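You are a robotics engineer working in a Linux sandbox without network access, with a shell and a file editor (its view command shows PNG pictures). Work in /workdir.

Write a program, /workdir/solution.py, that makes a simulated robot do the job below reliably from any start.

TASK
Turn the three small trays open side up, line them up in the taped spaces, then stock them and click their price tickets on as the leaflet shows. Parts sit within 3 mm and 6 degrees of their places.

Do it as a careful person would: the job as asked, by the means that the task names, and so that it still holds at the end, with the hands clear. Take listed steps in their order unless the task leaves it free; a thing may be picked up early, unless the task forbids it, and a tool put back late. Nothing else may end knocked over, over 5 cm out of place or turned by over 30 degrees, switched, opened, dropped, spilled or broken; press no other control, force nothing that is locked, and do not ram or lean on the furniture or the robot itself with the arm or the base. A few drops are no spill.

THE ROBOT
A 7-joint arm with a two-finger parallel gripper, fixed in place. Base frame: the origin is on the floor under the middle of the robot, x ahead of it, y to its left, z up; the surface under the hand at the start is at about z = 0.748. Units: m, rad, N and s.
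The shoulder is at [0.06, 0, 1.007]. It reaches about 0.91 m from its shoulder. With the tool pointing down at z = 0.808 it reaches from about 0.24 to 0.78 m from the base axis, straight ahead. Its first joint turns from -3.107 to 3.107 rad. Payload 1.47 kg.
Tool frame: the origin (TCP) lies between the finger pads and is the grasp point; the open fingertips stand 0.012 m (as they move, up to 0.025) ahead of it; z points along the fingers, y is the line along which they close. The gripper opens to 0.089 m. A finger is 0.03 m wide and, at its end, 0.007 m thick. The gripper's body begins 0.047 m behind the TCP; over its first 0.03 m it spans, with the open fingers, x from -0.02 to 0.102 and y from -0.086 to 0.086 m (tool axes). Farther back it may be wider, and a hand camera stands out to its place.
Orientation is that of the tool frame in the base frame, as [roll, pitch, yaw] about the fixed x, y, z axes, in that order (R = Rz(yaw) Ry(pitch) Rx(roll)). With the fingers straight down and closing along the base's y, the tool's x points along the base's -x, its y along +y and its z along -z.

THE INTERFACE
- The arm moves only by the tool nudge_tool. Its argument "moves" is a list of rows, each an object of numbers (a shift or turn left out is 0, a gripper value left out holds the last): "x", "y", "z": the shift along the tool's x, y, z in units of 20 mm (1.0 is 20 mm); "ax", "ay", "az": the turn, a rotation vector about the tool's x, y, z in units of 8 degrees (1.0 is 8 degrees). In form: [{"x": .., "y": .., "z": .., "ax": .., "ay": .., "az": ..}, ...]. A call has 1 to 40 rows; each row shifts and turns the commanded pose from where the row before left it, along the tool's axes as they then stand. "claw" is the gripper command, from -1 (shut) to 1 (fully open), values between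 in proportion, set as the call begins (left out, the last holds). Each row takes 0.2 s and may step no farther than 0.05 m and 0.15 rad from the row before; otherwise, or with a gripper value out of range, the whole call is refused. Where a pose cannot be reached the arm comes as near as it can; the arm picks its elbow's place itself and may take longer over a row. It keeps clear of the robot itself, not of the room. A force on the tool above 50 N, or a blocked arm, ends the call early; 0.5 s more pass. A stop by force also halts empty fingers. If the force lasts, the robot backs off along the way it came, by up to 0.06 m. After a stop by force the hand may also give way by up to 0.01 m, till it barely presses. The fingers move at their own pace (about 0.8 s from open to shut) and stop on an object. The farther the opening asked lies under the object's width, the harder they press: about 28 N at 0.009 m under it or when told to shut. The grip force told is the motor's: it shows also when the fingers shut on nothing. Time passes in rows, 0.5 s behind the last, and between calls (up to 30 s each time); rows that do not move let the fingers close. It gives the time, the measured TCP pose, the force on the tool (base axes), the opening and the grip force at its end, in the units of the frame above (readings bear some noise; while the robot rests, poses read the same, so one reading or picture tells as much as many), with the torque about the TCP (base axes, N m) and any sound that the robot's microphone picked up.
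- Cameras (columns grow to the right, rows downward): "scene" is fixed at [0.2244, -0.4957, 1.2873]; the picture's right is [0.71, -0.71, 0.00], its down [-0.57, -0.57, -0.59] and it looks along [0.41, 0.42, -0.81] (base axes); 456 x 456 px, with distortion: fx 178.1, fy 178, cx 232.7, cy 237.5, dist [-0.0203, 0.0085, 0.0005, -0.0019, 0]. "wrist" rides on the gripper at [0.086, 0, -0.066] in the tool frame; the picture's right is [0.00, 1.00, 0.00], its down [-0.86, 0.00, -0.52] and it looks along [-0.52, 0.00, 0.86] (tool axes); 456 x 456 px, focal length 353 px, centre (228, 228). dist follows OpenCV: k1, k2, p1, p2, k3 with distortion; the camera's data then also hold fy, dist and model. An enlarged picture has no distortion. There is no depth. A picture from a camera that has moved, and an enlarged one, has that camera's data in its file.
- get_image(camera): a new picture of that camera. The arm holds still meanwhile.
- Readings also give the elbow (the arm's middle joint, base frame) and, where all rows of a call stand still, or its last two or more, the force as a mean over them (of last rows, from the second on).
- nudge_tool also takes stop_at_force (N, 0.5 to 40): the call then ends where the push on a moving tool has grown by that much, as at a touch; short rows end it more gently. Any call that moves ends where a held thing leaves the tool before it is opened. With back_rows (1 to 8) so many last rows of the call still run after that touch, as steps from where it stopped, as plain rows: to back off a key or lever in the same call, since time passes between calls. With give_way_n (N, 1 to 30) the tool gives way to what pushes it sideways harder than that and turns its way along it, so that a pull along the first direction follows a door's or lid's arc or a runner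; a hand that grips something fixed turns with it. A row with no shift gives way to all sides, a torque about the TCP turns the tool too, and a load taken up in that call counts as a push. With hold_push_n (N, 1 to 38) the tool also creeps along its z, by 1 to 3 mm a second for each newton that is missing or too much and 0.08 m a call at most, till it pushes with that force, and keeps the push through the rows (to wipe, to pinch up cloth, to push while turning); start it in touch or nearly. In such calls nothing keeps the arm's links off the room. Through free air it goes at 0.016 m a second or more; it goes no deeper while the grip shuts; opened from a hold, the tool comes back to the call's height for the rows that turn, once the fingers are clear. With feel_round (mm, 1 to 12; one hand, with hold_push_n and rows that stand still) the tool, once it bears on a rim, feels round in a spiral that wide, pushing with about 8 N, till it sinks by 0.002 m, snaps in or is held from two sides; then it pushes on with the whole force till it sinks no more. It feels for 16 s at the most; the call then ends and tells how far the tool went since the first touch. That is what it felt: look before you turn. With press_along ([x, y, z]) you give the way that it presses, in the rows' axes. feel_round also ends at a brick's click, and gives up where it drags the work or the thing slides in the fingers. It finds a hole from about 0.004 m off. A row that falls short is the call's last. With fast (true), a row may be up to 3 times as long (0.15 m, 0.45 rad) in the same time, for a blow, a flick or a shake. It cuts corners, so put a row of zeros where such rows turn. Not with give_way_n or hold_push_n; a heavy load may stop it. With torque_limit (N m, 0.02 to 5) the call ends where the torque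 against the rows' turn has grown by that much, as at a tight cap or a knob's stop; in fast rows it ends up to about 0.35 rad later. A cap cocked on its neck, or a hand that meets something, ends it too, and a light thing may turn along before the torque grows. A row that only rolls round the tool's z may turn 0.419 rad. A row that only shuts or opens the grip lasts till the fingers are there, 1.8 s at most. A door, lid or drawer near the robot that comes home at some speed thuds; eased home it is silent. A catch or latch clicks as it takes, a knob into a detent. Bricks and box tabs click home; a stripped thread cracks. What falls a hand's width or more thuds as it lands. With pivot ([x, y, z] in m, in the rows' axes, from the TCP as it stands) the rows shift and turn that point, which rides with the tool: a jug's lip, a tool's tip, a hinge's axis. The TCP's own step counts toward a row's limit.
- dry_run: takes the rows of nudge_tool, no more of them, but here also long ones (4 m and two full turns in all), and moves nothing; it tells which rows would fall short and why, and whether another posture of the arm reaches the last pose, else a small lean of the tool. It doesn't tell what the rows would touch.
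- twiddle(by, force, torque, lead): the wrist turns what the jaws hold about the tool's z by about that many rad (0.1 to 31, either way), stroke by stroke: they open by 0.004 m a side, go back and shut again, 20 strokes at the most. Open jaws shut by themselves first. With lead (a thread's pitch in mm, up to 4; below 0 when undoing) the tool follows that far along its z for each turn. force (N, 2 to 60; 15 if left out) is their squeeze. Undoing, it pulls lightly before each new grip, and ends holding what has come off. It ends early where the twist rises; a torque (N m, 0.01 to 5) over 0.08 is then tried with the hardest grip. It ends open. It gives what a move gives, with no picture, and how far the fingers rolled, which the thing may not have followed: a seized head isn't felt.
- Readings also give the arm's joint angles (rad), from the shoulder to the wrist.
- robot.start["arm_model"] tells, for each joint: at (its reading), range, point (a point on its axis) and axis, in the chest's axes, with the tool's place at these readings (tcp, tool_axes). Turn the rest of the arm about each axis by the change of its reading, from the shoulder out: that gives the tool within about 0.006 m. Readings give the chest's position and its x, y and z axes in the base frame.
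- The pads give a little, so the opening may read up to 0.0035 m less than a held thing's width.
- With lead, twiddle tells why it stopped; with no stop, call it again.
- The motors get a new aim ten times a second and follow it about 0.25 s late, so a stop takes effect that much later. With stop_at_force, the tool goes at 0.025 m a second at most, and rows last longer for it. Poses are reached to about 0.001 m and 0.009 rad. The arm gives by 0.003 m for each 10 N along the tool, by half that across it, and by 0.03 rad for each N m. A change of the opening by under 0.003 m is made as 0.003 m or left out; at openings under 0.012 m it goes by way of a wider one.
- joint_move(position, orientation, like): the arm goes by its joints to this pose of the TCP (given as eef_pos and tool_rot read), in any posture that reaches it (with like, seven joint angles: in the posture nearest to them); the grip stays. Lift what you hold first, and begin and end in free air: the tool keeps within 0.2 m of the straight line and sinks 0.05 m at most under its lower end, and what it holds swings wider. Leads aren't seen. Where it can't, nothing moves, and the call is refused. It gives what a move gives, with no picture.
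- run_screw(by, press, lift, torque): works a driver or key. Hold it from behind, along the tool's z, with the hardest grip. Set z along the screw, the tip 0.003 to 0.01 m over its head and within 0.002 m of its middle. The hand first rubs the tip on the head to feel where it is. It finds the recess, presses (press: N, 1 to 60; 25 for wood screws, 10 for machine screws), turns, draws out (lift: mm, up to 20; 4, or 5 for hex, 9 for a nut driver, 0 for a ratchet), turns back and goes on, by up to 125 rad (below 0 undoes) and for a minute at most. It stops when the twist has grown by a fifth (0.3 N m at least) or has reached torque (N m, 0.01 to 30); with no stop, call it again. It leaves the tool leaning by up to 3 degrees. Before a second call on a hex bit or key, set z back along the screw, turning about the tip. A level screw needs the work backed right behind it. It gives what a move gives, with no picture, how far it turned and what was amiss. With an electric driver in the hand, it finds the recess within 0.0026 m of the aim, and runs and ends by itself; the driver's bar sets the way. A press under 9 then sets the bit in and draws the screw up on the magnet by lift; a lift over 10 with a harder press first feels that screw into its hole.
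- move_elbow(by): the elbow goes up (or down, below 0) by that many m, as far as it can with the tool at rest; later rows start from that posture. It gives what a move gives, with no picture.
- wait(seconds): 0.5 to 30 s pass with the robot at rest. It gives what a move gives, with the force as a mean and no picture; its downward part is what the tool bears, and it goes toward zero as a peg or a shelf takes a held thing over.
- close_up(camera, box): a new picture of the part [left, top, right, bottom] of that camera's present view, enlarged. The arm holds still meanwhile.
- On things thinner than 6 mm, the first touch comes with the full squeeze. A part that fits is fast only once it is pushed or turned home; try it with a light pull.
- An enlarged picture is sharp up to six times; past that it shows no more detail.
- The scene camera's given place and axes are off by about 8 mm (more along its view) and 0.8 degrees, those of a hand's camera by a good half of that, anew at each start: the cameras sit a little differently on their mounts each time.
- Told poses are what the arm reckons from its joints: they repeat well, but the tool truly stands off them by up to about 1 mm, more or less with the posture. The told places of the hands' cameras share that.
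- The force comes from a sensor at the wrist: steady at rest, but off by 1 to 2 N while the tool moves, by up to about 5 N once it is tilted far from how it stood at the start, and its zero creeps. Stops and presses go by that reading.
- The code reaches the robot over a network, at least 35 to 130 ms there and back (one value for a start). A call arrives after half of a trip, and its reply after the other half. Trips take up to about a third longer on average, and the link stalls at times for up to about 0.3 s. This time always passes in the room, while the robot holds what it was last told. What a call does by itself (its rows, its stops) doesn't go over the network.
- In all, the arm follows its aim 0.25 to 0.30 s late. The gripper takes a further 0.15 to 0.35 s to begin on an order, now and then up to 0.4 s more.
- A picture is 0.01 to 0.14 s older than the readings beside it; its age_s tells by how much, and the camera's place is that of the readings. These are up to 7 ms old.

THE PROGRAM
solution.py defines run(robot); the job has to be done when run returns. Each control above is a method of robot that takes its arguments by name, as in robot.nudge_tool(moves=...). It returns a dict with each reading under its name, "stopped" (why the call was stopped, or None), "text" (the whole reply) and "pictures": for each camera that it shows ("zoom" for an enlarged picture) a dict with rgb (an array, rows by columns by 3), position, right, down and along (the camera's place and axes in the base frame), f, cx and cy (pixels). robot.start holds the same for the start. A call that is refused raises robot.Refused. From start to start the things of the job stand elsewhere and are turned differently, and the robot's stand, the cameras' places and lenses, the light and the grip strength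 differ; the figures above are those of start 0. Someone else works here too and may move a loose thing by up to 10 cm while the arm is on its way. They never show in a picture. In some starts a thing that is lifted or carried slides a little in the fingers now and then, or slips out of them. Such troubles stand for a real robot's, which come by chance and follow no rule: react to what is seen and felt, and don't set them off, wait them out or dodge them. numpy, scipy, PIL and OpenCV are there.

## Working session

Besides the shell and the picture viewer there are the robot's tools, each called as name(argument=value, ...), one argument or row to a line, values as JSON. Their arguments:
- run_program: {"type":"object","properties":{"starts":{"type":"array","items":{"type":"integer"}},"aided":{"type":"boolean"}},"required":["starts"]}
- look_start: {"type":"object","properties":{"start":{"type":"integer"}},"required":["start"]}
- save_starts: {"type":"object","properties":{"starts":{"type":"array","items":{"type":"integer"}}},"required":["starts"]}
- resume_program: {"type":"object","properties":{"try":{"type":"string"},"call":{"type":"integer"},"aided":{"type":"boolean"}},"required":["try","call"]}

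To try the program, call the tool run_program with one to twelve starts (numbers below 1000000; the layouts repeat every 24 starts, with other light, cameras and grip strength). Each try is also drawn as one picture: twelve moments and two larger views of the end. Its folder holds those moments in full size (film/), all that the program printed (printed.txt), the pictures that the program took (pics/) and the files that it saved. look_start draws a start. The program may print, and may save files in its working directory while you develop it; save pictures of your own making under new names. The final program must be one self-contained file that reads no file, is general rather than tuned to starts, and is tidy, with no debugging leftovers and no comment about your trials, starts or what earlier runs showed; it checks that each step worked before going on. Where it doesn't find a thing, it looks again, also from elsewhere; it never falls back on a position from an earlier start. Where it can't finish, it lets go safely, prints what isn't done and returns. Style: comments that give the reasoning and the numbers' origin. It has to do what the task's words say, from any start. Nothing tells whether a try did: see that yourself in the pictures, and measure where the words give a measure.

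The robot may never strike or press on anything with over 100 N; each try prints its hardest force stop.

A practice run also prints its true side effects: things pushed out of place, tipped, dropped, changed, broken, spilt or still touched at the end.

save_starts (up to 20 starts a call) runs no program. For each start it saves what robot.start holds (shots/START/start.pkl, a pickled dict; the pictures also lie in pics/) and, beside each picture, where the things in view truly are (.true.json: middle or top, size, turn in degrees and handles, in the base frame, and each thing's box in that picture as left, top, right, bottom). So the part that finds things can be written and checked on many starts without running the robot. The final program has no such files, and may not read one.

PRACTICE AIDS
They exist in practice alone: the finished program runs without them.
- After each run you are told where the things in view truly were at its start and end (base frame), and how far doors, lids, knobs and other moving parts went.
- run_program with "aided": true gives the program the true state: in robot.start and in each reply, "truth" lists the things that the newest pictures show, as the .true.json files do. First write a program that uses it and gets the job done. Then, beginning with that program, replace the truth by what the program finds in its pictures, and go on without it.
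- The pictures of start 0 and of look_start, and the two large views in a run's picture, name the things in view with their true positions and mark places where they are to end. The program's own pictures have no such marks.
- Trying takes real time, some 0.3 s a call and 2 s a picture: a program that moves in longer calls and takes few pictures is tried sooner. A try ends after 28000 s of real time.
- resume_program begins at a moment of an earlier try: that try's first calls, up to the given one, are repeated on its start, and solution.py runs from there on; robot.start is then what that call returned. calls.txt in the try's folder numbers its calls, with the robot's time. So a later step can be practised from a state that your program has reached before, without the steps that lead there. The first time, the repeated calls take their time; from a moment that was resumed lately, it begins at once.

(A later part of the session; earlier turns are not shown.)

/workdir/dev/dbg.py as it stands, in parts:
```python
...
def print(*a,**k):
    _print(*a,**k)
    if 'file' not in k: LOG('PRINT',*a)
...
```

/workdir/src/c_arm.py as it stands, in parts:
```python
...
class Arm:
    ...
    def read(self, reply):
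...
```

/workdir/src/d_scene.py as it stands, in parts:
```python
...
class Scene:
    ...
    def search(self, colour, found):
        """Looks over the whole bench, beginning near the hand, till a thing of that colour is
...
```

```bash
cd /workdir; cat > tmp/flips.py <<'E'
import re,glob
rows=[]
for d in sorted(glob.glob('runs/0[345]*_start*')):
    try: log=open(d+'/log.txt').read().splitlines(); tr=open(d+'/trace.txt').read().splitlines()
    except: continue
    T={int(l.split()[0]):l for l in tr if l and l.split()[0].isdigit()}
    for i,l in enumerate(log):
        if 'levered' in l:
            n=int(l[1:].split()[0])
            out=[]
            for k in range(n+3,n+8):
                if k in T:
                    m=re.search(r'F\[(.*?)\] gap (\S+) (\S+).*\] (\d+)(.*)',T[k])
                    out.append((m.group(2),m.group(3),m.group(1).split(),m.group(4),'STOP' if 'stopped' in m.group(5) else ''))
            print(d[5:],n,out[0][0],out[0][1],out[0][2],'|',' '.join(f"{o[0]}/{o[3]}{o[4]}" for o in out[1:]))
E
python tmp/flips.py | awk '{print}' | cut -c1-150 | tail -150
```

```text
051_start7 87 31.6 26.3 ['-2.5', '0.1', '6.8'] | 2.7/9 2.7/13 2.7/6 2.7/12
051_start7 106 31.6 26.7 ['-2.2', '0.2', '8.9'] | 2.7/9 2.7/13 2.7/6 2.7/12
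051_start7 127 31.6 26.0 ['-2.5', '-0.8', '7.7'] | 2.7/9 2.7/13 2.7/6 2.7/12
051_start8 90 32.0 25.9 ['-4.5', '-0.6', '9.1'] | 2.8/9 2.8/13 2.8/6 2.8/12
051_start8 109 31.5 25.4 ['-4.6', '-0.1', '10.4'] | 2.8/9 2.8/13 2.8/6 2.8/12
051_start8 133 32.4 26.4 ['-4.3', '-0.6', '9.4'] | 2.8/9 2.8/13 2.8/6 2.8/12
051_start9 121 32.5 27.2 ['-2.7', '-1.', '5.3'] | 2.7/9 2.7/13 2.7/6 2.7/12
051_start9 140 32.0 26.3 ['-2.8', '-1.', '5.9'] | 2.7/9 2.7/13 2.7/6 2.7/12
051_start9 159 31.6 26.1 ['-2.9', '-1.1', '6.8'] | 2.7/9 2.7/13 2.7/6 2.7/12
054_start0 85 32.0 26.9 ['-3.7', '0.8', '5.6'] | 2.7/9 2.7/1 2.7/13 2.7/6
054_start0 105 31.5 26.4 ['-3.7', '0.6', '6.6'] | 2.7/9 2.7/1 2.7/13 2.7/6
054_start0 125 31.2 26.2 ['-3.5', '0.6', '6.7'] | 2.7/9 2.7/1 2.7/13 2.7/6
054_start10 90 32.4 26.6 ['-2.6', '-1.3', '6.3'] | 2.7/9 2.7/1 2.7/13 2.7/6
054_start10 110 32.1 26.7 ['-2.5', '-1.1', '6.'] | 2.7/9 2.7/1 2.7/13 2.7/6
054_start10 134 31.6 26.3 ['-2.8', '-1.4', '6.7'] | 2.7/9 2.7/1 2.7/13 2.7/6
054_start13 108 27.4 27.6 ['-0.6', '-0.6', '9.5'] | 2.7/9 2.7/1 2.7/13 2.7/6
054_start13 128 31.5 26.8 ['-1.1', '-0.8', '7.1'] | 2.7/9 2.7/1 2.7/13 2.7/6
054_start13 148 31.5 26.4 ['-1.4', '-1.2', '6.5'] | 2.7/9 2.7/1 2.7/13 2.7/6
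054_start14 86 31.5 26.7 ['1.8', '1.2', '9.5'] | 2.7/9 2.7/1 2.7/13 2.7/6
054_start14 106 31.5 26.6 ['2.6', '1.', '10.7'] | 2.7/9 2.7/1 2.7/13 2.7/6
054_start14 126 32.0 26.8 ['2.2', '1.2', '9.1'] | 2.7/9 2.7/1 2.7/13 2.7/6
054_start15 103 32.0 26.3 ['-3.5', '-1.2', '9.7'] | 2.8/9 2.8/1 2.8/13 2.8/6
054_start15 123 31.6 26.5 ['-3.8', '-0.4', '9.5'] | 2.8/9 2.8/1 2.8/13 2.8/6
054_start15 147 31.6 26.1 ['-3.3', '-0.6', '8.8'] | 2.8/9 2.8/1 2.8/13 2.8/6
054_start17 85 31.7 27.1 ['-2.6', '-0.1', '6.2'] | 2.9/9 2.9/1 2.9/13 2.9/6
054_start17 105 31.2 26.6 ['-2.5', '-0.1', '7.'] | 2.9/9 2.9/1 2.9/13 2.9/6
054_start17 126 30.7 26.5 ['-3.', '0.2', '7.8'] | 2.9/9 2.9/1 2.9/13 2.9/6
054_start19 87 31.5 26.9 ['-2.6', '2.', '8.1'] | 2.7/9 2.7/1 2.7/13 2.7/6
054_start19 107 31.5 26.6 ['-2.8', '2.3', '7.6'] | 2.7/9 2.7/1 2.7/13 2.7/6
054_start19 129 31.2 25.9 ['-2.9', '2.', '10.2'] | 2.7/9 2.7/1 2.7/13 2.7/6
054_start2 102 32.0 26.5 ['-2.6', '-0.1', '7.1'] | 2.8/9 2.8/1 2.8/13 2.8/6
054_start2 122 31.6 26.3 ['-2.8', '-0.1', '8.9'] | 2.8/9 2.8/1 2.8/13 2.8/6
054_start2 142 31.2 26.2 ['-3.1', '0.1', '9.1'] | 2.8/9 2.8/1 2.8/13 2.8/6
054_start3 100 31.6 26.2 ['-2.7', '0.1', '8.3'] | 2.7/9 2.7/1 2.7/13 2.7/6
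054_start3 120 31.6 26.9 ['-3.1', '0.', '8.5'] | 2.7/9 2.7/1 2.7/13 2.7/6
054_start3 140 31.2 27.0 ['-2.8', '0.', '8.3'] | 2.7/9 2.7/1 2.7/13 2.7/6
054_start4 144 31.7 26.7 ['-1.3', '-2.6', '6.7'] | 2.9/9 2.9/1 2.9/13 2.9/6
054_start4 164 31.7 26.4 ['-1.8', '-2.6', '7.5'] | 2.9/9 2.9/1 2.9/13 2.9/6
054_start4 189 31.9 26.6 ['-1.8', '-2.4', '7.7'] | 2.9/9 2.9/1 2.9/13 2.9/6
054_start5 100 31.9 27.0 ['-1.7', '0.', '5.5'] | 2.8/9 2.8/1 2.8/13 2.8/6
054_start5 120 32.5 26.3 ['-2.3', '-0.3', '6.'] | 2.8/9 2.8/1 2.8/13 2.8/6
054_start5 141 30.5 24.5 ['-3.3', '-0.6', '10.2'] | 2.8/9 2.8/1 2.8/13 2.8/6
054_start9 134 32.5 26.5 ['-2.8', '-1.', '5.7'] | 2.7/9 2.7/1 2.7/13 2.7/6
054_start9 154 31.6 26.2 ['-2.9', '-1.', '6.8'] | 2.7/9 2.7/1 2.7/13 2.7/6
054_start9 174 31.3 26.5 ['-2.8', '-0.8', '8.6'] | 2.7/9 2.7/1 2.7/13 2.7/6
055_start0 85 32.5 26.8 ['-3.3', '1.1', '5.4'] | 2.7/9 2.7/1 2.7/13 2.7/6
055_start0 105 31.5 26.4 ['-3.6', '0.8', '5.8'] | 2.7/9 2.7/1 2.7/13 2.7/6
055_start0 125 31.2 25.7 ['-3.6', '0.4', '7.2'] | 2.7/9 2.7/1 2.7/13 2.7/6
055_start10 104 32.1 27.0 ['-3.1', '-1.4', '7.1'] | 2.7/9 2.7/1 2.7/13 2.7/6
055_start10 124 32.1 26.4 ['-2.4', '-0.5', '6.6'] | 2.7/9 2.7/1 2.7/13 2.7/6
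055_start10 148 31.6 26.3 ['-2.7', '-1.3', '6.6'] | 2.7/9 2.7/1 2.7/13 2.7/6
055_start11 97 31.9 26.1 ['-2.9', '0.9', '7.8'] | 2.7/9 2.7/1 2.7/13 2.7/6
055_start11 117 31.9 26.1 ['-3.3', '1.2', '8.3'] | 2.7/9 2.7/1 2.7/13 2.7/6
055_start11 137 31.9 26.0 ['-3.4', '1.1', '8.7'] | 2.7/9 2.7/1 2.7/13 2.7/6
055_start13 95 31.5 27.0 ['-0.9', '-0.9', '5.6'] | 2.7/9 2.7/1 2.7/13 2.7/6
055_start13 115 31.9 25.8 ['-1.1', '-0.4', '7.4'] | 2.7/9 2.7/1 2.7/13 2.7/6
055_start13 139 31.5 26.6 ['-1.3', '-0.7', '7.4'] | 2.7/9 2.7/1 2.7/13 2.7/6
055_start16 85 31.7 25.7 ['-2.1', '0.4', '7.1'] | 2.9/9 2.9/1 2.9/13 2.9/6
055_start16 107 30.8 26.1 ['-2.1', '1.2', '7.8'] | 2.9/9 2.9/1 2.9/13 2.9/6
055_start16 133 32.0 26.3 ['-1.9', '0.7', '6.2'] | 2.9/9 2.9/1 2.9/13 2.9/6
055_start17 96 32.0 26.5 ['-2.9', '0.', '6.5'] | 2.9/9 2.9/1 2.9/13 2.9/6
055_start17 116 31.7 26.3 ['-2.5', '-0.9', '7.5'] | 2.9/9 2.9/1 2.9/13 2.9/6
055_start17 137 31.2 26.2 ['-3.1', '-0.2', '7.9'] | 2.9/9 2.9/1 2.9/13 2.9/6
055_start18 85 31.8 26.5 ['-1.8', '0.4', '7.5'] | 2.8/9 2.8/1 2.8/13 2.8/6
055_start18 105 31.1 26.1 ['-2.6', '0.', '8.6'] | 2.8/9 2.8/1 2.8/13 2.8/6
055_start18 127 31.1 26.0 ['-2.8', '1.', '8.9'] | 2.8/9 2.8/1 2.8/13 2.8/6
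055_start2 92 32.4 26.2 ['-2.4', '0.', '6.8'] | 2.8/9 2.8/1 2.8/13 2.8/6
055_start2 112 31.2 26.8 ['-2.7', '-0.1', '8.9'] | 2.8/9 2.8/1 2.8/13 2.8/6
055_start2 132 31.2 26.5 ['-2.8', '0.', '7.9'] | 2.8/9 2.8/1 2.8/13 2.8/6
055_start4 122 32.4 26.4 ['-1.7', '-2.7', '7.6'] | 2.9/9 2.9/1 2.9/13 2.9/6
055_start4 142 31.2 26.0 ['-1.8', '-3.2', '8.5'] | 2.9/9 2.9/1 2.9/13 2.9/6
055_start4 167 31.9 26.7 ['-1.7', '-2.6', '7.5'] | 2.9/9 2.9/1 2.9/13 2.9/6
055_start5 102 32.5 26.9 ['-1.4', '0.', '5.'] | 2.8/9 2.8/1 2.8/13 2.8/6
055_start5 122 31.9 26.4 ['-1.5', '-0.2', '4.9'] | 2.8/9 2.8/1 2.8/13 2.8/6
055_start5 143 30.8 26.2 ['-2.4', '-0.3', '7.6'] | 2.8/9 2.8/1 2.8/13 2.8/6
055_start6 109 32.4 26.5 ['-1.7', '0.', '7.3'] | 2.9/9 2.9/1 2.9/13 2.9/6
055_start6 129 31.9 26.8 ['-1.3', '-0.2', '6.7'] | 2.9/9 2.9/1 2.9/13 2.9/6
055_start6 149 32.4 26.6 ['-1.2', '0.', '6.3'] | 2.9/9STOP 2.9/2 2.9/13 2.9/6
055_start7 87 31.6 26.9 ['-2.4', '1.1', '6.7'] | 2.7/9 2.7/1 2.7/13 2.7/6
055_start7 107 31.3 26.8 ['-2.6', '0.4', '7.5'] | 2.7/9 2.7/1 2.7/13 2.7/6
055_start7 129 31.3 26.5 ['-2.6', '-0.1', '8.1'] | 2.7/9 2.7/1 2.7/13 2.7/6
056_start24 88 32.5 26.9 ['-1.2', '-0.3', '3.4'] | 2.8/9 2.8/1 2.8/13 2.8/6
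056_start24 108 31.9 26.3 ['-2.', '-0.8', '4.6'] | 2.8/9 2.8/1 2.8/13 2.8/6
056_start24 128 31.3 25.9 ['-1.6', '-0.5', '7.'] | 2.8/9 2.8/1 2.8/13 2.8/6
056_start25 106 32.1 26.6 ['-1.9', '-1.6', '7.9'] | 2.7/9 2.7/1 0.0/13STOP 0.0/0
056_start25 124 31.5 26.2 ['-1.9', '-1.1', '7.9'] | 2.7/9 2.7/1 2.7/13 2.7/6
056_start25 148 31.5 26.6 ['-1.9', '-0.9', '8.5'] | 2.7/9 2.7/1 2.7/13 2.7/6
056_start26 102 32.1 26.8 ['-2.5', '0.4', '8.4'] | 2.8/9 2.8/1 2.8/13 2.8/6
056_start26 122 31.6 26.4 ['-3.', '0.3', '8.2'] | 2.8/9 2.8/1 2.8/13 2.8/6
056_start26 146 31.6 26.4 ['-2.7', '0.7', '8.1'] | 2.8/9 2.8/1 2.8/13 2.8/6
056_start27 96 32.0 26.8 ['-2.6', '-0.6', '5.7'] | 2.7/9 2.7/1 2.7/13 2.7/6
056_start27 116 32.0 26.0 ['-2.2', '-0.2', '7.'] | 2.7/9 2.7/1 2.7/13 2.7/6
056_start27 137 31.6 26.4 ['-2.5', '-1.4', '6.7'] | 2.7/9 2.7/1 2.7/13 2.7/6
056_start28 120 31.5 26.4 ['-2.7', '-0.1', '7.7'] | 2.8/9 2.8/1 2.8/13 2.8/6
056_start28 140 31.1 26.2 ['-2.8', '-0.5', '7.2'] | 2.8/9 2.8/1 2.8/13 2.8/6
056_start28 165 31.5 26.9 ['-2.1', '0.3', '7.4'] | 2.8/9 2.8/1 2.8/13 2.8/6
056_start29 88 32.0 26.7 ['-2.3', '0.3', '6.3'] | 2.9/9 2.9/1 2.9/13 2.9/6
056_start29 108 31.7 26.6 ['-2.3', '-0.1', '8.2'] | 2.9/9 2.9/1 2.9/13 2.9/6
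056_start29 129 30.8 26.0 ['-3.1', '0.2', '11.'] | 2.9/9 2.9/1 2.9/13 2.9/6
056_start30 93 31.5 26.0 ['-2.4', '-0.8', '8.9'] | 2.8/9 2.8/1 2.8/13 2.8/6
056_start30 113 31.5 26.4 ['-2.9', '-0.4', '8.'] | 2.8/9 2.8/1 2.8/13 2.8/6
056_start30 133 31.3 26.8 ['-2.8', '-0.7', '9.8'] | 2.8/9 2.8/1 2.8/13 2.8/6
056_start31 87 31.6 27.1 ['-0.6', '0.7', '7.2'] | 2.9/9 2.9/1 2.9/13 2.9/6
056_start31 107 31.6 26.6 ['-0.6', '-0.4', '8.5'] | 2.9/9 2.9/1 2.9/13 2.9/6
056_start31 129 31.2 25.9 ['-1.1', '0.4', '7.8'] | 2.9/9 2.9/1 2.9/13 2.9/6
056_start32 103 31.6 26.4 ['-4.2', '0.1', '9.2'] | 2.8/9 2.8/1 2.8/13 2.8/6
056_start32 123 31.2 26.2 ['-4.4', '-0.1', '9.1'] | 2.8/9 2.8/1 2.8/13 2.8/6
056_start32 148 31.6 26.7 ['-4.1', '0.8', '6.4'] | 2.8/9 2.8/1 2.8/13 2.8/6
056_start33 117 31.9 26.4 ['-2.8', '0.2', '7.'] | 2.9/9 2.9/1 2.9/13 2.9/6
056_start33 137 31.7 27.1 ['-2.6', '-0.3', '8.9'] | 2.9/9 2.9/1 2.9/13 2.9/6
056_start33 157 31.9 26.2 ['-2.3', '0.1', '8.'] | 2.9/9 2.9/1 2.9/13 2.9/6
056_start34 99 32.1 26.3 ['-2.9', '-1.', '7.1'] | 2.8/9 2.8/1 2.8/13 2.8/6
056_start34 119 31.6 26.1 ['-3.3', '-0.2', '8.8'] | 2.8/9 2.8/1 2.8/13 2.8/6
056_start34 143 31.2 26.7 ['-3.1', '-0.4', '9.3'] | 2.8/9 2.8/1 2.8/13 2.8/6
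056_start35 88 31.5 26.5 ['-3.', '-0.4', '7.6'] | 2.7/9STOP 2.7/2 2.7/13 2.7/6
056_start35 108 31.2 26.2 ['-2.4', '-0.6', '8.3'] | 2.7/9 2.7/1 2.7/13 2.7/6
056_start35 132 31.5 26.3 ['-2.6', '-0.5', '8.7'] | 2.7/9 2.7/1 2.7/13 2.7/6
057_start36 86 31.8 26.3 ['-2.5', '0.1', '7.2'] | 2.8/9 2.8/1 2.8/13 2.8/6
057_start36 106 31.1 26.2 ['-3.4', '0.', '9.5'] | 2.8/9 2.8/1 2.8/13 2.8/6
057_start36 130 31.1 26.5 ['-2.9', '-0.2', '8.7'] | 2.8/9 2.8/1 2.8/13 2.8/6
057_start37 93 32.4 26.3 ['-2.4', '0.4', '6.4'] | 2.7/9 2.7/1 2.7/13 2.7/6
057_start37 113 32.4 26.4 ['-2.1', '-0.2', '6.9'] | 2.7/9 2.7/1 2.7/13 2.7/6
057_start37 133 31.6 26.3 ['-2.7', '0.2', '9.2'] | 2.7/9 2.7/1 2.7/13 2.7/6
057_start38 86 31.6 26.3 ['-1.9', '0.9', '8.4'] | 2.7/9 2.7/1 2.7/13 2.7/6
057_start38 106 32.1 26.4 ['-2.4', '-0.5', '6.9'] | 2.7/9 2.7/1 2.7/13 2.7/6
057_start38 126 31.3 26.0 ['-3.2', '-0.3', '7.4'] | 2.7/9 2.7/1 2.7/13 2.7/6
057_start39 114 32.6 25.8 ['-2.1', '0.', '6.7'] | 3.0/9 3.0/1 3.0/13 3.0/6
057_start39 134 31.8 25.0 ['-2.5', '0.2', '6.1'] | 3.0/9 3.0/1 3.0/13 3.0/6
057_start39 158 31.8 26.0 ['-2.6', '0.7', '6.6'] | 3.0/9 3.0/1 3.0/13 3.0/6
057_start40 85 32.0 26.7 ['-1.9', '0.1', '6.6'] | 2.8/9 2.8/1 2.8/13 0.0/6STOP
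057_start40 106 30.8 26.2 ['-3.2', '0.7', '8.3'] | 2.8/9 2.8/1 2.8/13 2.8/6
057_start40 132 32.0 26.2 ['-3.1', '0.3', '7.5'] | 2.8/9 2.8/1 2.8/13 2.8/6
057_start41 103 31.5 27.1 ['-2.3', '-0.2', '6.7'] | 2.7/9 2.7/1 2.7/13 2.7/6
057_start41 123 32.0 26.5 ['-3.', '-0.1', '7.9'] | 2.7/9 2.7/1 2.7/13 2.7/6
057_start41 143 31.5 26.4 ['-2.9', '-0.4', '8.2'] | 2.7/9 2.7/1 2.7/13 2.7/6
057_start42 106 32.3 26.7 ['-2.5', '-0.3', '7.4'] | 0.0/9STOP 0.0/1 0.0/0 0.0/11
057_start43 84 32.5 26.2 ['-3.3', '0.5', '6.3'] | 2.9/9 2.9/1 2.9/13 2.9/6
057_start43 104 31.7 27.1 ['-3.9', '0.', '6.6'] | 0.0/9STOP 0.0/1 0.0/0 0.0/11
057_start50 102 32.5 26.8 ['-3.6', '0.3', '6.3'] | 2.8/9 2.8/1 2.8/13 2.8/6
057_start50 122 31.3 26.8 ['-3.2', '0.3', '8.'] | 2.8/9 2.8/1 2.8/13 2.8/6
057_start50 146 31.6 26.6 ['-3.5', '0.7', '6.1'] | 2.8/9 2.8/1 2.8/13 2.8/6
057_start52 141 31.7 26.3 ['-4.1', '-0.4', '8.1'] | 2.9/9 2.9/1 2.9/13 2.9/6
057_start52 161 31.0 26.4 ['-4.4', '-0.5', '7.3'] | 2.9/9 2.9/1 2.9/13 2.9/6
057_start52 186 31.7 27.2 ['-4.', '-0.4', '6.8'] | 2.9/9 2.9/1 2.9/13 2.9/6
057_start59 84 31.6 26.8 ['-2.5', '0.1', '7.2'] | 2.9/9 2.9/1 2.9/13 2.9/6
057_start59 104 31.6 26.2 ['-2.6', '-0.9', '9.'] | 2.9/9 2.9/1 2.9/13 2.9/6
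057_start59 128 31.6 25.6 ['-2.3', '-0.7', '9.8'] | 2.9/9 2.9/1 2.9/13 2.9/6
057_start61 93 32.0 27.3 ['-2.3', '0.3', '5.6'] | 2.7/9 2.7/1 2.7/13 2.7/6
057_start61 113 31.3 26.3 ['-2.8', '0.2', '8.7'] | 2.7/9 2.7/1 2.7/13 2.7/6
057_start61 133 31.6 25.3 ['-2.6', '0.3', '9.2'] | 2.7/9 2.7/1 2.7/13 2.7/6
```

```bash
cd /workdir; cat dev/dbg.py; cat dev/build.sh; ls dev; cat dev/x24.py
```

```text
# development only
import pickle, time, sys, traceback
np.set_printoptions(precision=1, suppress=True, linewidth=200)
T0=time.process_time()
STATE={}
LOGF=open('log.txt','w')
TRACE=open('trace.txt','w')
_print=print
def print(*a,**k):
    _print(*a,**k)
    if 'file' not in k: LOG('PRINT',*a)
def LOG(*a):
    print(f'[{STATE.get("n",0)} t{STATE.get("t",0):.0f} cpu{time.process_time()-T0:.0f}]',*[round(float(x),2) if isinstance(x,(float,np.floating)) else x for x in a],flush=True,file=LOGF)
SHOTS=False
def DBG(scene,tag,half=50):
    a=scene.arm
    LOG(tag,'tool',a.tool[:3,3]*1e3,'err',(a.tool-a.aim)[:3,3]*1e3,'F',a.force,'gap',a.gap*1e3)
    if SHOTS:
        p=SCENECAM; d=a.tool[:3,3]-p['position']; u=p['cx']+p['f']*(d@p['right'])/(d@p['along']); v=p['cy']+p['f']*(d@p['down'])/(d@p['along'])
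        u=int(np.clip(u,half,456-half)); v=int(np.clip(v,half,456-half))
        z=a.robot.close_up(camera='scene',box=[u-half,v-half,u+half,v+half])['pictures']['zoom']
        cv2.imwrite(f'd{STATE["n"]:04d}_{tag}.jpg',z['rgb'][...,::-1])
SCENECAM={}
class Spy:
    def __init__(s,r):
        s.r=r; s.start=r.start; s.Refused=r.Refused
        if 'scene' in r.start.get('pictures',{}): SCENECAM.update({k:np.array(v) for k,v in r.start['pictures']['scene'].items() if k in ('position','right','down','along','f','cx','cy')})
    def __getattr__(s,name):
        f=getattr(s.r,name)
        def g(**k):
            STATE['n']=STATE.get('n',0)+1
            r=f(**k); STATE['t']=r.get('time_s',STATE.get('t',0))
            if 'eef_pos' in r and name not in ('get_image','close_up','dry_run'): TRACE.write(f"{STATE['n']} t{STATE['t']:.1f} {name[:5]} {np.array(r['eef_pos'])*1e3} F{np.array(r['wrist_force'])} gap {r['finger_gap']*1e3:.1f} {r['finger_force']} q{np.array(r['joint angles'])} {len(k.get('moves',[]))} {(r.get('stopped') or '')[:60]}\n"); TRACE.flush()
            if name=='dry_run' and 'every row' not in r['text']: LOG('DRY',r['text'][:300])
            if r.get('stopped') and 'as much as was asked' not in r['stopped']: LOG('STOPPED',name,r['stopped'][:160])
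            snd=[k for k in r if 'sound' in k or 'heard' in k]
            if snd: LOG('SOUND',[r[k] for k in snd])
            return r
        return g
def overlay(v,things,k=2):
    im=cv2.resize(np.clip(v.rgb*(0.6+0.4*v.clear[...,None]),0,255).astype('u1'),None,fx=k,fy=k,interpolation=cv2.INTER_CUBIC)
    for t in things:
        u=v.project(t.place)
        if (t.place-v.eye)@v.frame[:3,2]<0.05 or np.abs(u-228).max()>330: continue
        for w in v.project(t.outline(v)[0])*k: cv2.circle(im,(int(w[0]),int(w[1])),1,(255,0,0),-1)
        u=u*k; cv2.putText(im,f'{t.kind[:2]}{t.state[0]}{t.quality:.2f}',(int(u[0])-25,int(u[1])),0,.5,(255,0,255),2)
        if t.state=='lying': cv2.line(im,tuple(map(int,u)),tuple(map(int,v.project(t.place+0.03*t.frame[:3,0])*k)),(0,0,0),2)
    return im
_notice=Scene.notice
def notice(self,view):
    before=pickle.dumps([(t.kind,t.colour,t.state,t.frame,t.quality) for t in self.things])
    _notice(self,view)
    cv2.imwrite(f'n{STATE["n"]:04d}.jpg',overlay(view,self.things)[...,::-1],[cv2.IMWRITE_JPEG_QUALITY,80])
    pickle.dump(dict(before=before,things=pack(self.things),plate=self.plate,leaflet=self.leaflet,gain=self.gain,mount=self.mount,tool=self.arm.tool,gap=self.arm.gap,q=self.arm.posture),open(f'n{STATE["n"]:04d}.pkl','wb'))
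Scene.notice=notice
def restore(robot,d):
    scene=Scene(Arm(Spy(robot))); scene.plate,scene.leaflet,scene.gain,scene.mount=d['plate'],d['leaflet'],d['gain'],d['mount']
    scene.surveyed=True; scene.furnish(scene.plate); scene.things=[Thing(*t) for t in d['things']]
    return scene
def SHOW(scene,view,things,tag):
    if isinstance(view,list):
        ims=[]
        for v in view:
            u,w=np.clip(v.project(apply(things[0].body,things[0].middle)),100,356).astype(int)*2; ims.append(overlay(v,things)[w-200:w+200,u-200:u+200])
        im=np.hstack(ims)
    else: im=overlay(view,things)
    cv2.imwrite(f's{STATE["n"]:04d}_{tag}.jpg',im[...,::-1],[cv2.IMWRITE_JPEG_QUALITY,85])
def KEEP(scene,views,colour,place,guess):
    if len(views)>3:
        pickle.dump(dict(views=[dict(rgb=np.uint8(np.clip(v.rgb/scene.gain+.5,0,255)),position=v.told[:3,3],right=v.told[:3,0],down=v.told[:3,1],along=v.told[:3,2],f=v.focal,cx=v.centre[0],cy=v.centre[1],screen=(v.screen.frames,v.screen.halves)) for v in views],colour=colour,place=place,guess=guess and pack([guess])[0],
         things=pack(scene.things),plate=scene.plate,leaflet=scene.leaflet,gain=scene.gain,mount=scene.mount,tool=scene.arm.tool,q=scene.arm.posture),open(f'e{STATE["n"]:04d}.pkl','wb'))
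def pack(T): return [(t.kind,t.colour,t.state,t.frame,t.quality,t.new) for t in T]
_run=run
def run(robot): _run(Spy(robot))
def go_on(robot,d,first,clicked=()):
    scene=restore(robot,d); scene.clicked=set(clicked); left=steps(scene)
    while not left[0][0].startswith(first): left.pop(0)
    while left and attempt(scene,*left[0]): left.pop(0)
    print('LEFT',[w for w,_ in left])
#!/bin/bash
# usage: build.sh [experiment.py]
cd /workdir; cat src/*.py dev/dbg.py $@ > solution.py; python -c "import ast;ast.parse(open('solution.py').read())"
ba.py
base.py
build.sh
col.py
dbg.py
e1.py
e2.py
e3.py
e3b.py
e4.py
ed.py
fake.py
final.py
kin.py
lf.py
lf2.py
lib.py
m1.py
m2.py
mont.py
mos.py
p1.py
p2.py
p3.py
p4.py
p5.py
p6.py
p7.py
pk.py
plates.py
q1.py
q10.py
q11.py
q12.py
q13.py
q14.py
q2.py
q3.py
q4.py
q5.py
q6.py
q7.py
q8.py
q9.py
r1.py
rect.py
saved.py
t1.py
t2.py
t3.py
x1.py
x2.py
x20.py
x21.py
x22.py
x23.py
x24.py
x25.py
x26.py
x27.py
x3.py
x4.py
x5.py
x6.py
# test harness: lets things fall on the way
_travel=Scene.travel
DROPS={'n':0}
def travel(self,T,posture,load=None):
    a=self.arm
    if 'rng' not in DROPS: DROPS['rng']=np.random.default_rng(int(abs(a.robot.start['joint angles'][0])*1e4+abs(a.robot.start['pictures']['wrist']['rgb'].sum())%1000)+SEED)
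    rng=DROPS['rng']
    if STATE.get('t',0)>3000: raise SystemExit
    if load and self.taken:
        kind=self.taken.kind; goal=apply(inverse(self.plate),T[:3,3])
        if goal[0]<0.09 and abs(goal[1])<0.4 and DROPS.get(kind,0)<3 and rng.random()<(0.2 if kind=='carton' else 0.6):
            stops=next(self.routes(a.posture,posture,hand(round(a.gap,3))+load,straight=True),None)
            if stops is not None:
                qs=np.vstack([np.linspace(p,q,5)[1:] for p,q in zip([a.posture]+stops,stops)]); poses=a.model.forward(qs)[0]
                x=apply(inverse(self.plate),poses[:,:3,3])[:,0]; ok=np.nonzero(x<0.15)[0]
                i=rng.choice(ok); way=list(poses[3:i:4])+[poses[i]]
                if True:
                    _travel(self,poses[i],qs[i],load); DROPS[kind]=DROPS.get(kind,0)+1
                    LOG('INJECT',str(self.taken),apply(inverse(self.plate),a.tool[:3,3])*1e3)
                    a.grip(min(OPEN,a.gap+0.02)); raise Trouble('injected drop')
    return _travel(self,T,posture,load)
Scene.travel=travel
_run2=run
def run(robot):
    try: _run2(robot)
    except SystemExit: print('time is up')
SEED=2
```

```bash
cd /workdir; cat src/a_head.py; cat src/i_mishaps.py src/z_run.py
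```

```text
"""Sets up the tray display: turns three trays over into their taped spaces, stocks them with
cartons and clicks the price tickets on.

Every step looks with the hand camera, acts, and looks again; it is repeated until the picture
shows it done. Units are m, rad and N, in the robot's base frame unless a comment says otherwise.
"""
from contextlib import suppress
from dataclasses import dataclass, replace
from functools import cached_property, lru_cache, partial
from itertools import product

import cv2
import numpy as np
from scipy.ndimage import gaussian_filter, gaussian_filter1d
from scipy.optimize import least_squares
from scipy.spatial.transform import Rotation

DEG = np.pi / 180
X, Y, Z = np.eye(3)

# The plate. Sizes were measured with the hand camera, the places of the parts on the leaflet's
# "from above" panel. The plate's frame lies on its top, in the middle of the middle space, with x
# away from the shopper (the robot) and y to the left.
PLATE_TOP = 0.756                   # first guess only: the height is measured with the tape
PLATE_THICK = 0.016
PLATE_HALF = (0.130, 0.440)
PLATE_MIDDLE = -0.014
TAPE_HALF = (0.086, 0.114)          # to the middle of the 5 mm tape
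SPACE_PITCH = 0.238
STUD_X = -0.125
STUD_HEIGHT = 0.008
BENCH_X, BENCH_Y = (-0.190, 0.50), 0.600            # its left end stands against a wall
SPACES = {"green": 1, "yellow": 0, "blue": -1}      # from left to right, as on the leaflet
CARTON_PITCH = 0.058
NUMBER = {"carton": 3, "ticket": 1}                 # of each colour

# The parts and the leaflet, measured with the hand camera.
CARTON = {"green": (0.090, 0.042, 0.040), "yellow": (0.095, 0.040, 0.055),
          "blue": (0.100, 0.040, 0.046)}
TRAY_RIM = (0.0821, 0.1124, 0.0378)                 # half width, half length, corner radius
TRAY_BASE = (0.0717, 0.1014, 0.0275)
TRAY_FILLET, TRAY_LEAN = 0.0117, 14 * DEG           # at the foot of its walls; of its walls
TRAY_HEIGHT = 0.0603                # over the handles, on which a tray stands when upside down
HANDLE = 0.014                      # they rise so far above the rim
TRAY_FLOOR = 0.003
TICKET_LENGTH, TICKET_HEIGHT, CARD = 0.070, 0.049, 0.004
FOOT_WIDTH, FOOT_HEIGHT = 0.020, 0.009
# A lying ticket rests on the edge of its foot and the top of its card.
LYING = np.arctan2((FOOT_WIDTH - CARD) / 2, TICKET_HEIGHT - FOOT_HEIGHT)
LEAFLET_HALF, LEAFLET_LENGTH, LEAFLET_LEAN = 0.210, 0.300, 28 * DEG

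# The hand camera in the tool frame, and how far it looks back from the tool's z.
CAMERA = np.array([0.086, 0.0, -0.066])
CAMERA_TILT = np.arctan2(0.517, 0.856)
OPEN = 0.0887


class Trouble(Exception):
    """A step didn't go as planned. Whoever catches this backs off, looks again and retries."""


# ---------------------------------------------------------------------------------- geometry

def turn(vector):
    return cv2.Rodrigues(np.asarray(vector, float))[0]


def pose(place=(0, 0, 0), axes=None):
    """A frame as a 4 x 4 matrix."""
    T = np.eye(4)
    T[:3, 3] = place
    if axes is not None:
        T[:3, :3] = axes
    return T


def flat(x, y, z, yaw=0.0):
    return pose((x, y, z), turn(Z * yaw))


def spun(vector):
    return pose(axes=turn(vector))


def tool_pose(place, y, z):
    return pose(place, np.column_stack([np.cross(y, z), y, z]))


def shifted(T, by):
    return pose(by) @ T


def about(point, vector):
    """A turn about a point."""
    return pose(point) @ spun(vector) @ pose(-point)


def inverse(T):
    return pose(-T[:3, 3] @ T[:3, :3], T[:3, :3].T)


def apply(T, points):
    return np.asarray(points) @ T[:3, :3].T + T[:3, 3]


def yaw_of(T):
    return np.arctan2(T[1, 0], T[0, 0])


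def heading(yaw):
    return np.array([np.cos(yaw), np.sin(yaw), 0.0])


def wrap(angle, period=2 * np.pi):
    return (angle + period / 2) % period - period / 2


def twist(A, B):
    """The turn from A to B as a rotation vector in A's axes."""
    return Rotation.from_matrix(A[:3, :3].T @ B[:3, :3]).as_rotvec()


def apart(A, B):
    return np.linalg.norm(A[:3, 3] - B[:3, 3])


def between(A, B, count):
    """So many evenly spaced poses from A to B, both included."""
    way, spin = (B - A)[:3, 3], twist(A, B)
    return np.array([pose(A[:3, 3] + part * way, A[:3, :3] @ turn(part * spin))
                     for part in np.linspace(0, 1, count)])


def off_by(frame, goal):
    """The level distance and the angle between two frames; a half turn makes no difference."""
    return np.linalg.norm((frame - goal)[:2, 3]), abs(wrap(yaw_of(frame) - yaw_of(goal), np.pi))


def near(frame, goal, distance, degrees):
    away, angle = off_by(frame, goal)
    return away < distance and angle < degrees * DEG


def same_way(frame, goal):
    return frame[:3, 0] @ goal[:3, 0] > 0


def facing(frame, goal):
    """The frame, half turned if that brings it nearer to the goal."""
    return frame if same_way(frame, goal) else frame @ spun(Z * np.pi)


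def unit(v):
    return v / (np.linalg.norm(v, axis=-1, keepdims=True) + 1e-12)


def lattice(x, y, z):
    """Points at all combinations of the coordinates, with one array axis for each that varies."""
    return np.stack(np.meshgrid(x, y, z, indexing="ij"), -1).squeeze()


class Solid:
    """A set of boxes: their frames and half sizes."""
    SIGNS = np.array(list(product((-1, 1), repeat=3)))

    def __init__(self, frames=(), halves=()):
        self.frames, self.halves = np.reshape(frames, (-1, 4, 4)), np.reshape(halves, (-1, 3))

    @staticmethod
    def of(*spans):
        """From pairs of opposite corners."""
        low, high = np.array(spans, float).transpose(1, 0, 2)
        return Solid([pose(middle) for middle in (low + high) / 2], np.abs(high - low) / 2)

    def __add__(self, other):
        return Solid(np.vstack([self.frames, other.frames]), np.vstack([self.halves, other.halves]))

    def moved(self, poses):
        """A copy at a pose, or one at each of several."""
        poses = np.reshape(poses, (-1, 1, 4, 4))
        return Solid(poses @ self.frames, np.tile(self.halves, (len(poses), 1)))

    def above(self, height):
        """Those of the boxes that rise above a height."""
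        keep = self.frames[:, 2, 3] + (np.abs(self.frames[:, 2, :3]) * self.halves).sum(1) > height
        return Solid(self.frames[keep], self.halves[keep])

    def corners(self):
        return [apply(T, self.SIGNS * half) for T, half in zip(self.frames, self.halves)]

    def local(self, points):
        """The points in each box's frame."""
        return (points - self.frames[:, None, :3, 3]) @ self.frames[:, :3, :3]

    def encloses(self, points, depth):
        """Which of the points lie so deep in one of the boxes."""
        return (np.abs(self.local(points)) < self.halves[:, None] - depth).all(2).any(0)

    def entry(self, eye, points):
        """For each box and point: after what part of the way from the eye to the point that line
        enters the box. It is infinite where the line misses."""
        start = self.local(eye[None])
        way = (self.local(points) - start + 1e-12).transpose(2, 0, 1).copy()
        middle, half = -start.transpose(2, 0, 1) / way, np.abs(self.halves.T[..., None] / way)
        enter, leave = (middle - half).max(0), (middle + half).min(0)
        return np.where((enter < leave) & (leave > 0), enter, np.inf)

    def hides(self, eye, points):
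        return (self.entry(eye, points) < 1).any(0)

    def spacing(self, other, limit=0.03):
        """The least gap between the two (below zero where they overlap), up to `limit`. For each
        pair of boxes it is the widest gap along any of their 15 separating axes."""
        outside = np.abs(other.local(self.frames[:, :3, 3])) - other.halves[:, None]
        near = np.linalg.norm(np.maximum(outside, 0), axis=2) - np.linalg.norm(self.halves, axis=1)
        j, i = np.nonzero(near < limit)
        if not len(i):
            return limit
        back = self.frames[i, :3, :3].transpose(0, 2, 1)
        R, t = back @ other.frames[j, :3, :3], back @ (other.frames[j] - self.frames[i])[:, :3, 3:]
        a, b, size = self.halves[i][:, :, None], other.halves[j][:, None], np.abs(R)
        u, v = [1, 2, 0], [2, 0, 1]
        edges = (np.abs(t[:, v] * R[:, u] - t[:, u] * R[:, v]) - a[:, u] * size[:, v]
                 - a[:, v] * size[:, u] - b[..., u] * size[..., v] - b[..., v] * size[..., u])
        edges = np.where(size < 0.999, edges / np.sqrt(np.maximum(1 - R ** 2, 1e-3)), -1)
        mine = np.abs(t) - a - (size * b).sum(2, keepdims=True)
        theirs = np.abs((t * R).sum(1)) - b[:, 0] - (size * a).sum(1)
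        gaps = np.max([edges.max((1, 2)), mine.max((1, 2)), theirs.max(1)], axis=0)
        return min(limit, gaps.min())


def fingertip(gap):
    """How far the fingertips stand ahead of the TCP: they swing on links of 55 mm."""
    return np.sqrt(0.055 ** 2 - (gap / 2 - 0.0089) ** 2) - 0.030


@lru_cache(maxsize=None)
def fingers(gap):
    """Both fingers in the tool frame: pad, the rib on its back (felt out on an edge), link and
    knuckle."""
    y, z = gap / 2, fingertip(gap)
    knuckle = 0.057 + 0.33 * gap
    parts = [(0.015, y, y + 0.007, z, z - 0.036), (0.007, y, y + 0.0145, z - 0.008, z - 0.040),
             (0.011, y + 0.004, y + 0.022, z - 0.039, z - 0.048),
             (0.015, y + 0.004, y + 0.034, z - 0.048, z - 0.062),
             (0.015, 0.020, knuckle, z - 0.062, -0.095)]
    return Solid.of(*[((-x, side * y0, z0), (x, side * y1, z1))
                      for side in (-1, 1) for x, y0, y1, z0, z1 in parts])


# The gripper's nose and body, the plug on its back, the camera and its stalk.
PALM = Solid.of(((-0.020, -0.035, -0.047), (0.020, 0.035, -0.077)),
                ((-0.038, -0.052, -0.077), (0.038, 0.052, -0.150)),
                ((-0.043, -0.043, -0.150), (0.043, 0.043, -0.270)),
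                ((-0.062, -0.022, -0.080), (-0.038, 0.022, -0.135)),
                ((0.070, -0.016, -0.054), (0.104, 0.016, -0.070)),
                ((0.070, -0.016, -0.070), (0.114, 0.016, -0.098)),
                ((0.038, -0.008, -0.080), (0.090, 0.008, -0.140)))


@lru_cache(maxsize=None)
def hand(gap):
    return fingers(gap) + PALM




# ------------------------------------------- things that are out of reach, in the way or askew

def any_grips(thing):
    """Grips from all sides, for a thing that lies anyhow."""
    if thing.kind == "carton":
        return [grip for quarters in range(4)
                for grip in carton_grips(thing, range(-90, 91, 15), (0, 0.03, -0.03), quarters)]
    grips = [replace(grip, tool=spun(Z * half) @ grip.tool)
             for grip in lying_grips() for half in (0, np.pi)]
    for angle, depth in product(np.arange(0, 360, 20) * DEG, (0.010, 0.003)):
        cost, across, along = 200 * (0.010 - depth), turn(Y * angle) @ Z, turn(X * angle) @ Z
        for height in (0.005, 0.025, 0.042):
            grips += pinch(cost, TICKET_LENGTH, Z * height + depth * across, Y, across)
        for y in (0, 0.025, -0.025):
            for width, height in ((CARD, 0.038), (FOOT_WIDTH, FOOT_HEIGHT / 2)):
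                grips += pinch(cost, width, np.array([0, y, height]) + depth * along, X, along)
    return grips


def set_aside(scene, thing, wanted=lambda goal: True):
    """A move that takes a thing to a free spot as it is, or None. One that is askew is let go
    just over the bench, and falls as it will."""
    if thing.state != "askew":
        grips = (carton_grips(thing) if thing.kind == "carton"
                 else standing_grips() if thing.state == "up" else lying_grips())
        move = plan_move(scene, thing, grips, free_goals(scene, thing, thing.state), wanted)
        if move:
            return move
    under, goals = np.r_[thing.centre[:2], np.vstack(thing.parts())[:, 2].min()], []
    for fall in (0.001, 0.008, 0.016):
        lie = shifted(thing.body, fall * Z - under)
        goals += [replace(goal, cost=goal.cost + 200 * fall)
                  for goal in free_goals(scene, thing, "askew", lie)]
    return plan_move(scene, thing, any_grips(thing), goals, wanted)


def make_room(scene, solid, gap, *but):
    """Sets the nearest loose thing that is within `gap` of a solid down on a free spot. One that is
    wedged in is slid out, or else the next thing, up to a carton's pitch farther, has to go."""
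    def distance(thing):
        return thing.solid.spacing(solid, 1)

    for thing in sorted(scene.loose(*but), key=distance):
        if distance(thing) < gap + CARTON_PITCH:
            move = set_aside(scene, thing, lambda goal: distance(goal.thing) > gap + CARTON_PITCH)
            if move:
                carry(scene, move)
            if move or distance(thing) < gap and drag(scene, thing):
                return
    raise Trouble("there is no room for the hand")


def press_and_slide(arm, start, end, force):
    """Presses the fingertips on what is at `start`, and takes it along by their friction."""
    arm.slide(shifted(start, 0.015 * Z))
    if arm.slide(shifted(start, 0.003 * Z), step=0.003, stop_at_force=5):
        raise Trouble("the fingers met something too early")
    depth, free = 0.0, arm.force[2]
    for _ in range(4):      # the arm gives by 0.3 mm for each newton
        depth += min(0.003, 0.0003 * (1.6 * force - arm.force[2] + free))
        arm.slide(shifted(start, -depth * Z), step=0.003)
        LOG('pressed', depth * 1e3, (arm.tool - start)[:3, 3] * 1e3, arm.force)
        if arm.force[2] - free > force:
            break
    else:
        raise Trouble("the fingers found nothing to press on")
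    arm.slide(shifted(end, -depth * Z), step=0.012)
    LOG('dragged', (arm.tool - end)[:3, 3] * 1e3, arm.force)
    arm.slide(shifted(end, 0.07 * Z))


def slides(scene, thing):
    """Ways to slide a thing to where it is nearer or has more room, best first: where the fingers
    press, the way it goes, and how far the hand leans."""
    raised = scene.obstacles(thing).above(thing.place[2] + 0.002)

    def awkward(solid):
        radius = np.linalg.norm((solid.frames[0, :3, 3] - scene.arm.model.shoulder)[:2])
        return 30 * max(0, abs(radius - 0.5) - 0.2) + 60 * (0.025 - solid.spacing(raised, 0.025))

    # The fingers press on a carton's top or on a lying ticket's card.
    if thing.kind == "carton":
        spots = lattice((0, 0.03, -0.03), (0, 0.010, -0.010), CARTON[thing.colour][2])
    else:
        spots = lattice(-CARD / 2, (0, 0.02, -0.02), (0.028, 0.040))
    trials = []
    for azimuth, length in product(np.arange(0, 360, 30) * DEG, (0.03, 0.05, 0.08)):
        way = length * heading(yaw_of(thing.frame) + azimuth)
        swept = thing.solid.moved([pose(part * way) for part in (0.25, 0.5, 0.75, 1)])
        gain = awkward(thing.solid) - awkward(thing.solid.moved(pose(way))) - 5 * length
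        level = all(scene.floor(corner + way) == scene.floor(thing.place)
                    for corner in np.vstack(thing.parts()))
        if gain > 0.2 and level and swept.spacing(raised) > min(0.004, thing.solid.spacing(raised)):
            for spot, lean in product(spots.reshape(-1, 3), (0, 15, 30, 40, 50)):
                # A carton that is pulled across tips, unless the fingers press on its rear side.
                across = np.sin(azimuth) * (thing.kind == "carton")
                cost = (lean / 60 + 15 * np.hypot(*spot[:2]) + abs(across) + 60 * across * spot[1]
                        - gain + scene.whim())
                trials.append((cost, apply(thing.body, spot), way, lean * DEG))
    return [trial[1:] for trial in sorted(trials, key=lambda trial: trial[0])]


def drag(scene, thing):
    """Slides a standing carton or a lying ticket under the fingertips, if there is a way."""
    if (thing.kind, thing.state) not in (("carton", "up"), ("ticket", "lying")):
        return False
    arm, gap, outward = scene.arm, 0.014, scene.outward(thing.place)
    sideways = heading(outward + np.pi / 2)
    for spot, way, lean in slides(scene, thing):
        z = leaned(-Z, outward, -lean)
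        lower_edge = np.cross(sideways, z) * FINGER_HALF * (lean > 0)
        start = tool_pose(spot - lower_edge - z * fingertip(gap), -sideways, z)
        path = [shifted(start, by) for by in (0.07 * Z, 0 * Z, way / 2, way, way + 0.07 * Z)]
        postures = scene.posture_for(path, hand(gap), scene.obstacles(thing), 0.002)
        if postures is not None and hand(gap).moved(start).spacing(thing.solid) > -0.002:
            LOG('DRAG', str(thing), 'way', way * 1e3, 'lean', lean / DEG, 'spot', apply(inverse(thing.body), spot) * 1e3)
            scene.travel(path[0], postures[0])
            arm.grip(gap)
            scene.renew(thing, replace(thing, frame=shifted(thing.frame, way), new=True))
            press_and_slide(arm, start, shifted(start, way), 3)
            scene.look(thing.place + way, 0.35)
            return True
    return False


def advance(scene, thing, move):
    """Makes the move. If none was found, the thing is slid out, or else a neighbour set aside."""
    if move:
        carry(scene, move)
    elif not drag(scene, thing):
        make_room(scene, thing.solid, 0.04, thing)


def right_up(scene, thing):
    """Stands a thing that is askew on a free spot. If the hand can't turn it so far, a ticket is
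    laid down, and a carton stood on its end, from where it can be taken by any two sides."""
    grips = any_grips(thing)
    move = plan_move(scene, thing, grips, free_goals(scene, thing, "up"))
    if not move and thing.kind == "ticket":
        move = plan_move(scene, thing, grips, free_goals(scene, thing, "lying"))
    elif not move:
        middle = Z * CARTON[thing.colour][0] / 2
        ends = [pose(middle, turn(Y * side * np.pi / 2)) @ pose(-thing.middle) for side in (1, -1)]
        goals = [goal for lie in ends for goal in free_goals(scene, thing, "askew", lie)]
        can_lay = can_take(scene, carton_grips(thing, (-45, 45), (0.03, -0.03)), thing)
        move = plan_move(scene, thing, grips, goals, can_lay)
    advance(scene, thing, move or set_aside(scene, thing))


def clear_up(scene):
    """Finds what has slipped, and rights all that lies askew, from the top down."""
    lost, scene.taken = scene.taken, None
    if lost:
        scene.search(lost.colour, lambda: lost.kind not in scene.missing(lost.colour))
    for _ in range(6):
        scene.make_sure([thing for thing in scene.loose() if thing.new])
        askew = [thing for thing in scene.loose() if thing.state == "askew"]
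        if not askew:
            return
        right_up(scene, max(askew, key=lambda thing: thing.centre[2]))
    raise Trouble("something stays askew")
# ------------------------------------------------------------------------------------- the job

TRIES = 10


def steps(scene):
    """The job's steps in their order: what each is to do, and the function that does it. The outer
    trays make room first, and the middle one is turned first."""
    listed = [("find the plate", scene.get_bearings), ("look over the bench", scene.survey)]
    for words, step, colours in (
            ("slide the tray for the {} cartons up to the studs", stage_tray,
             ("green", "blue", "yellow")),
            ("turn the tray for the {} cartons", turn_tray, ("yellow", "green", "blue")),
            ("line up the tray for the {} cartons", line_up_tray, SPACES),
            ("stock the {} cartons", stock_tray, SPACES),
            ("click the {} ticket on", fit_ticket, SPACES),
            ("check the {} cartons and their tray", partial(stock_tray, allowed=0.0022), SPACES)):
        listed += [(words.format(colour), partial(step, scene, colour)) for colour in colours]
    return listed


def attempt(scene, words, step):
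    """Gives whether the step got done. A picture with too little in it may make a fit raise an
    error; that is met like any other trouble, by backing off and looking again."""
    for _ in range(TRIES):
        try:
            LOG('STEP', words)
            step()
            scene.failures = 0
            return True
        except (Trouble, ValueError, IndexError, cv2.error) as trouble:
            print(f"Trying to {words}: {trouble}.")
            scene.failures += 1
            scene.back_off()
    return False


def run(robot):
    scene = Scene(Arm(robot))
    left = steps(scene)
    while left and attempt(scene, *left[0]):
        left.pop(0)
    print("Not done: " + "; ".join(words for words, _ in left) + "." if left else "All done.")
```

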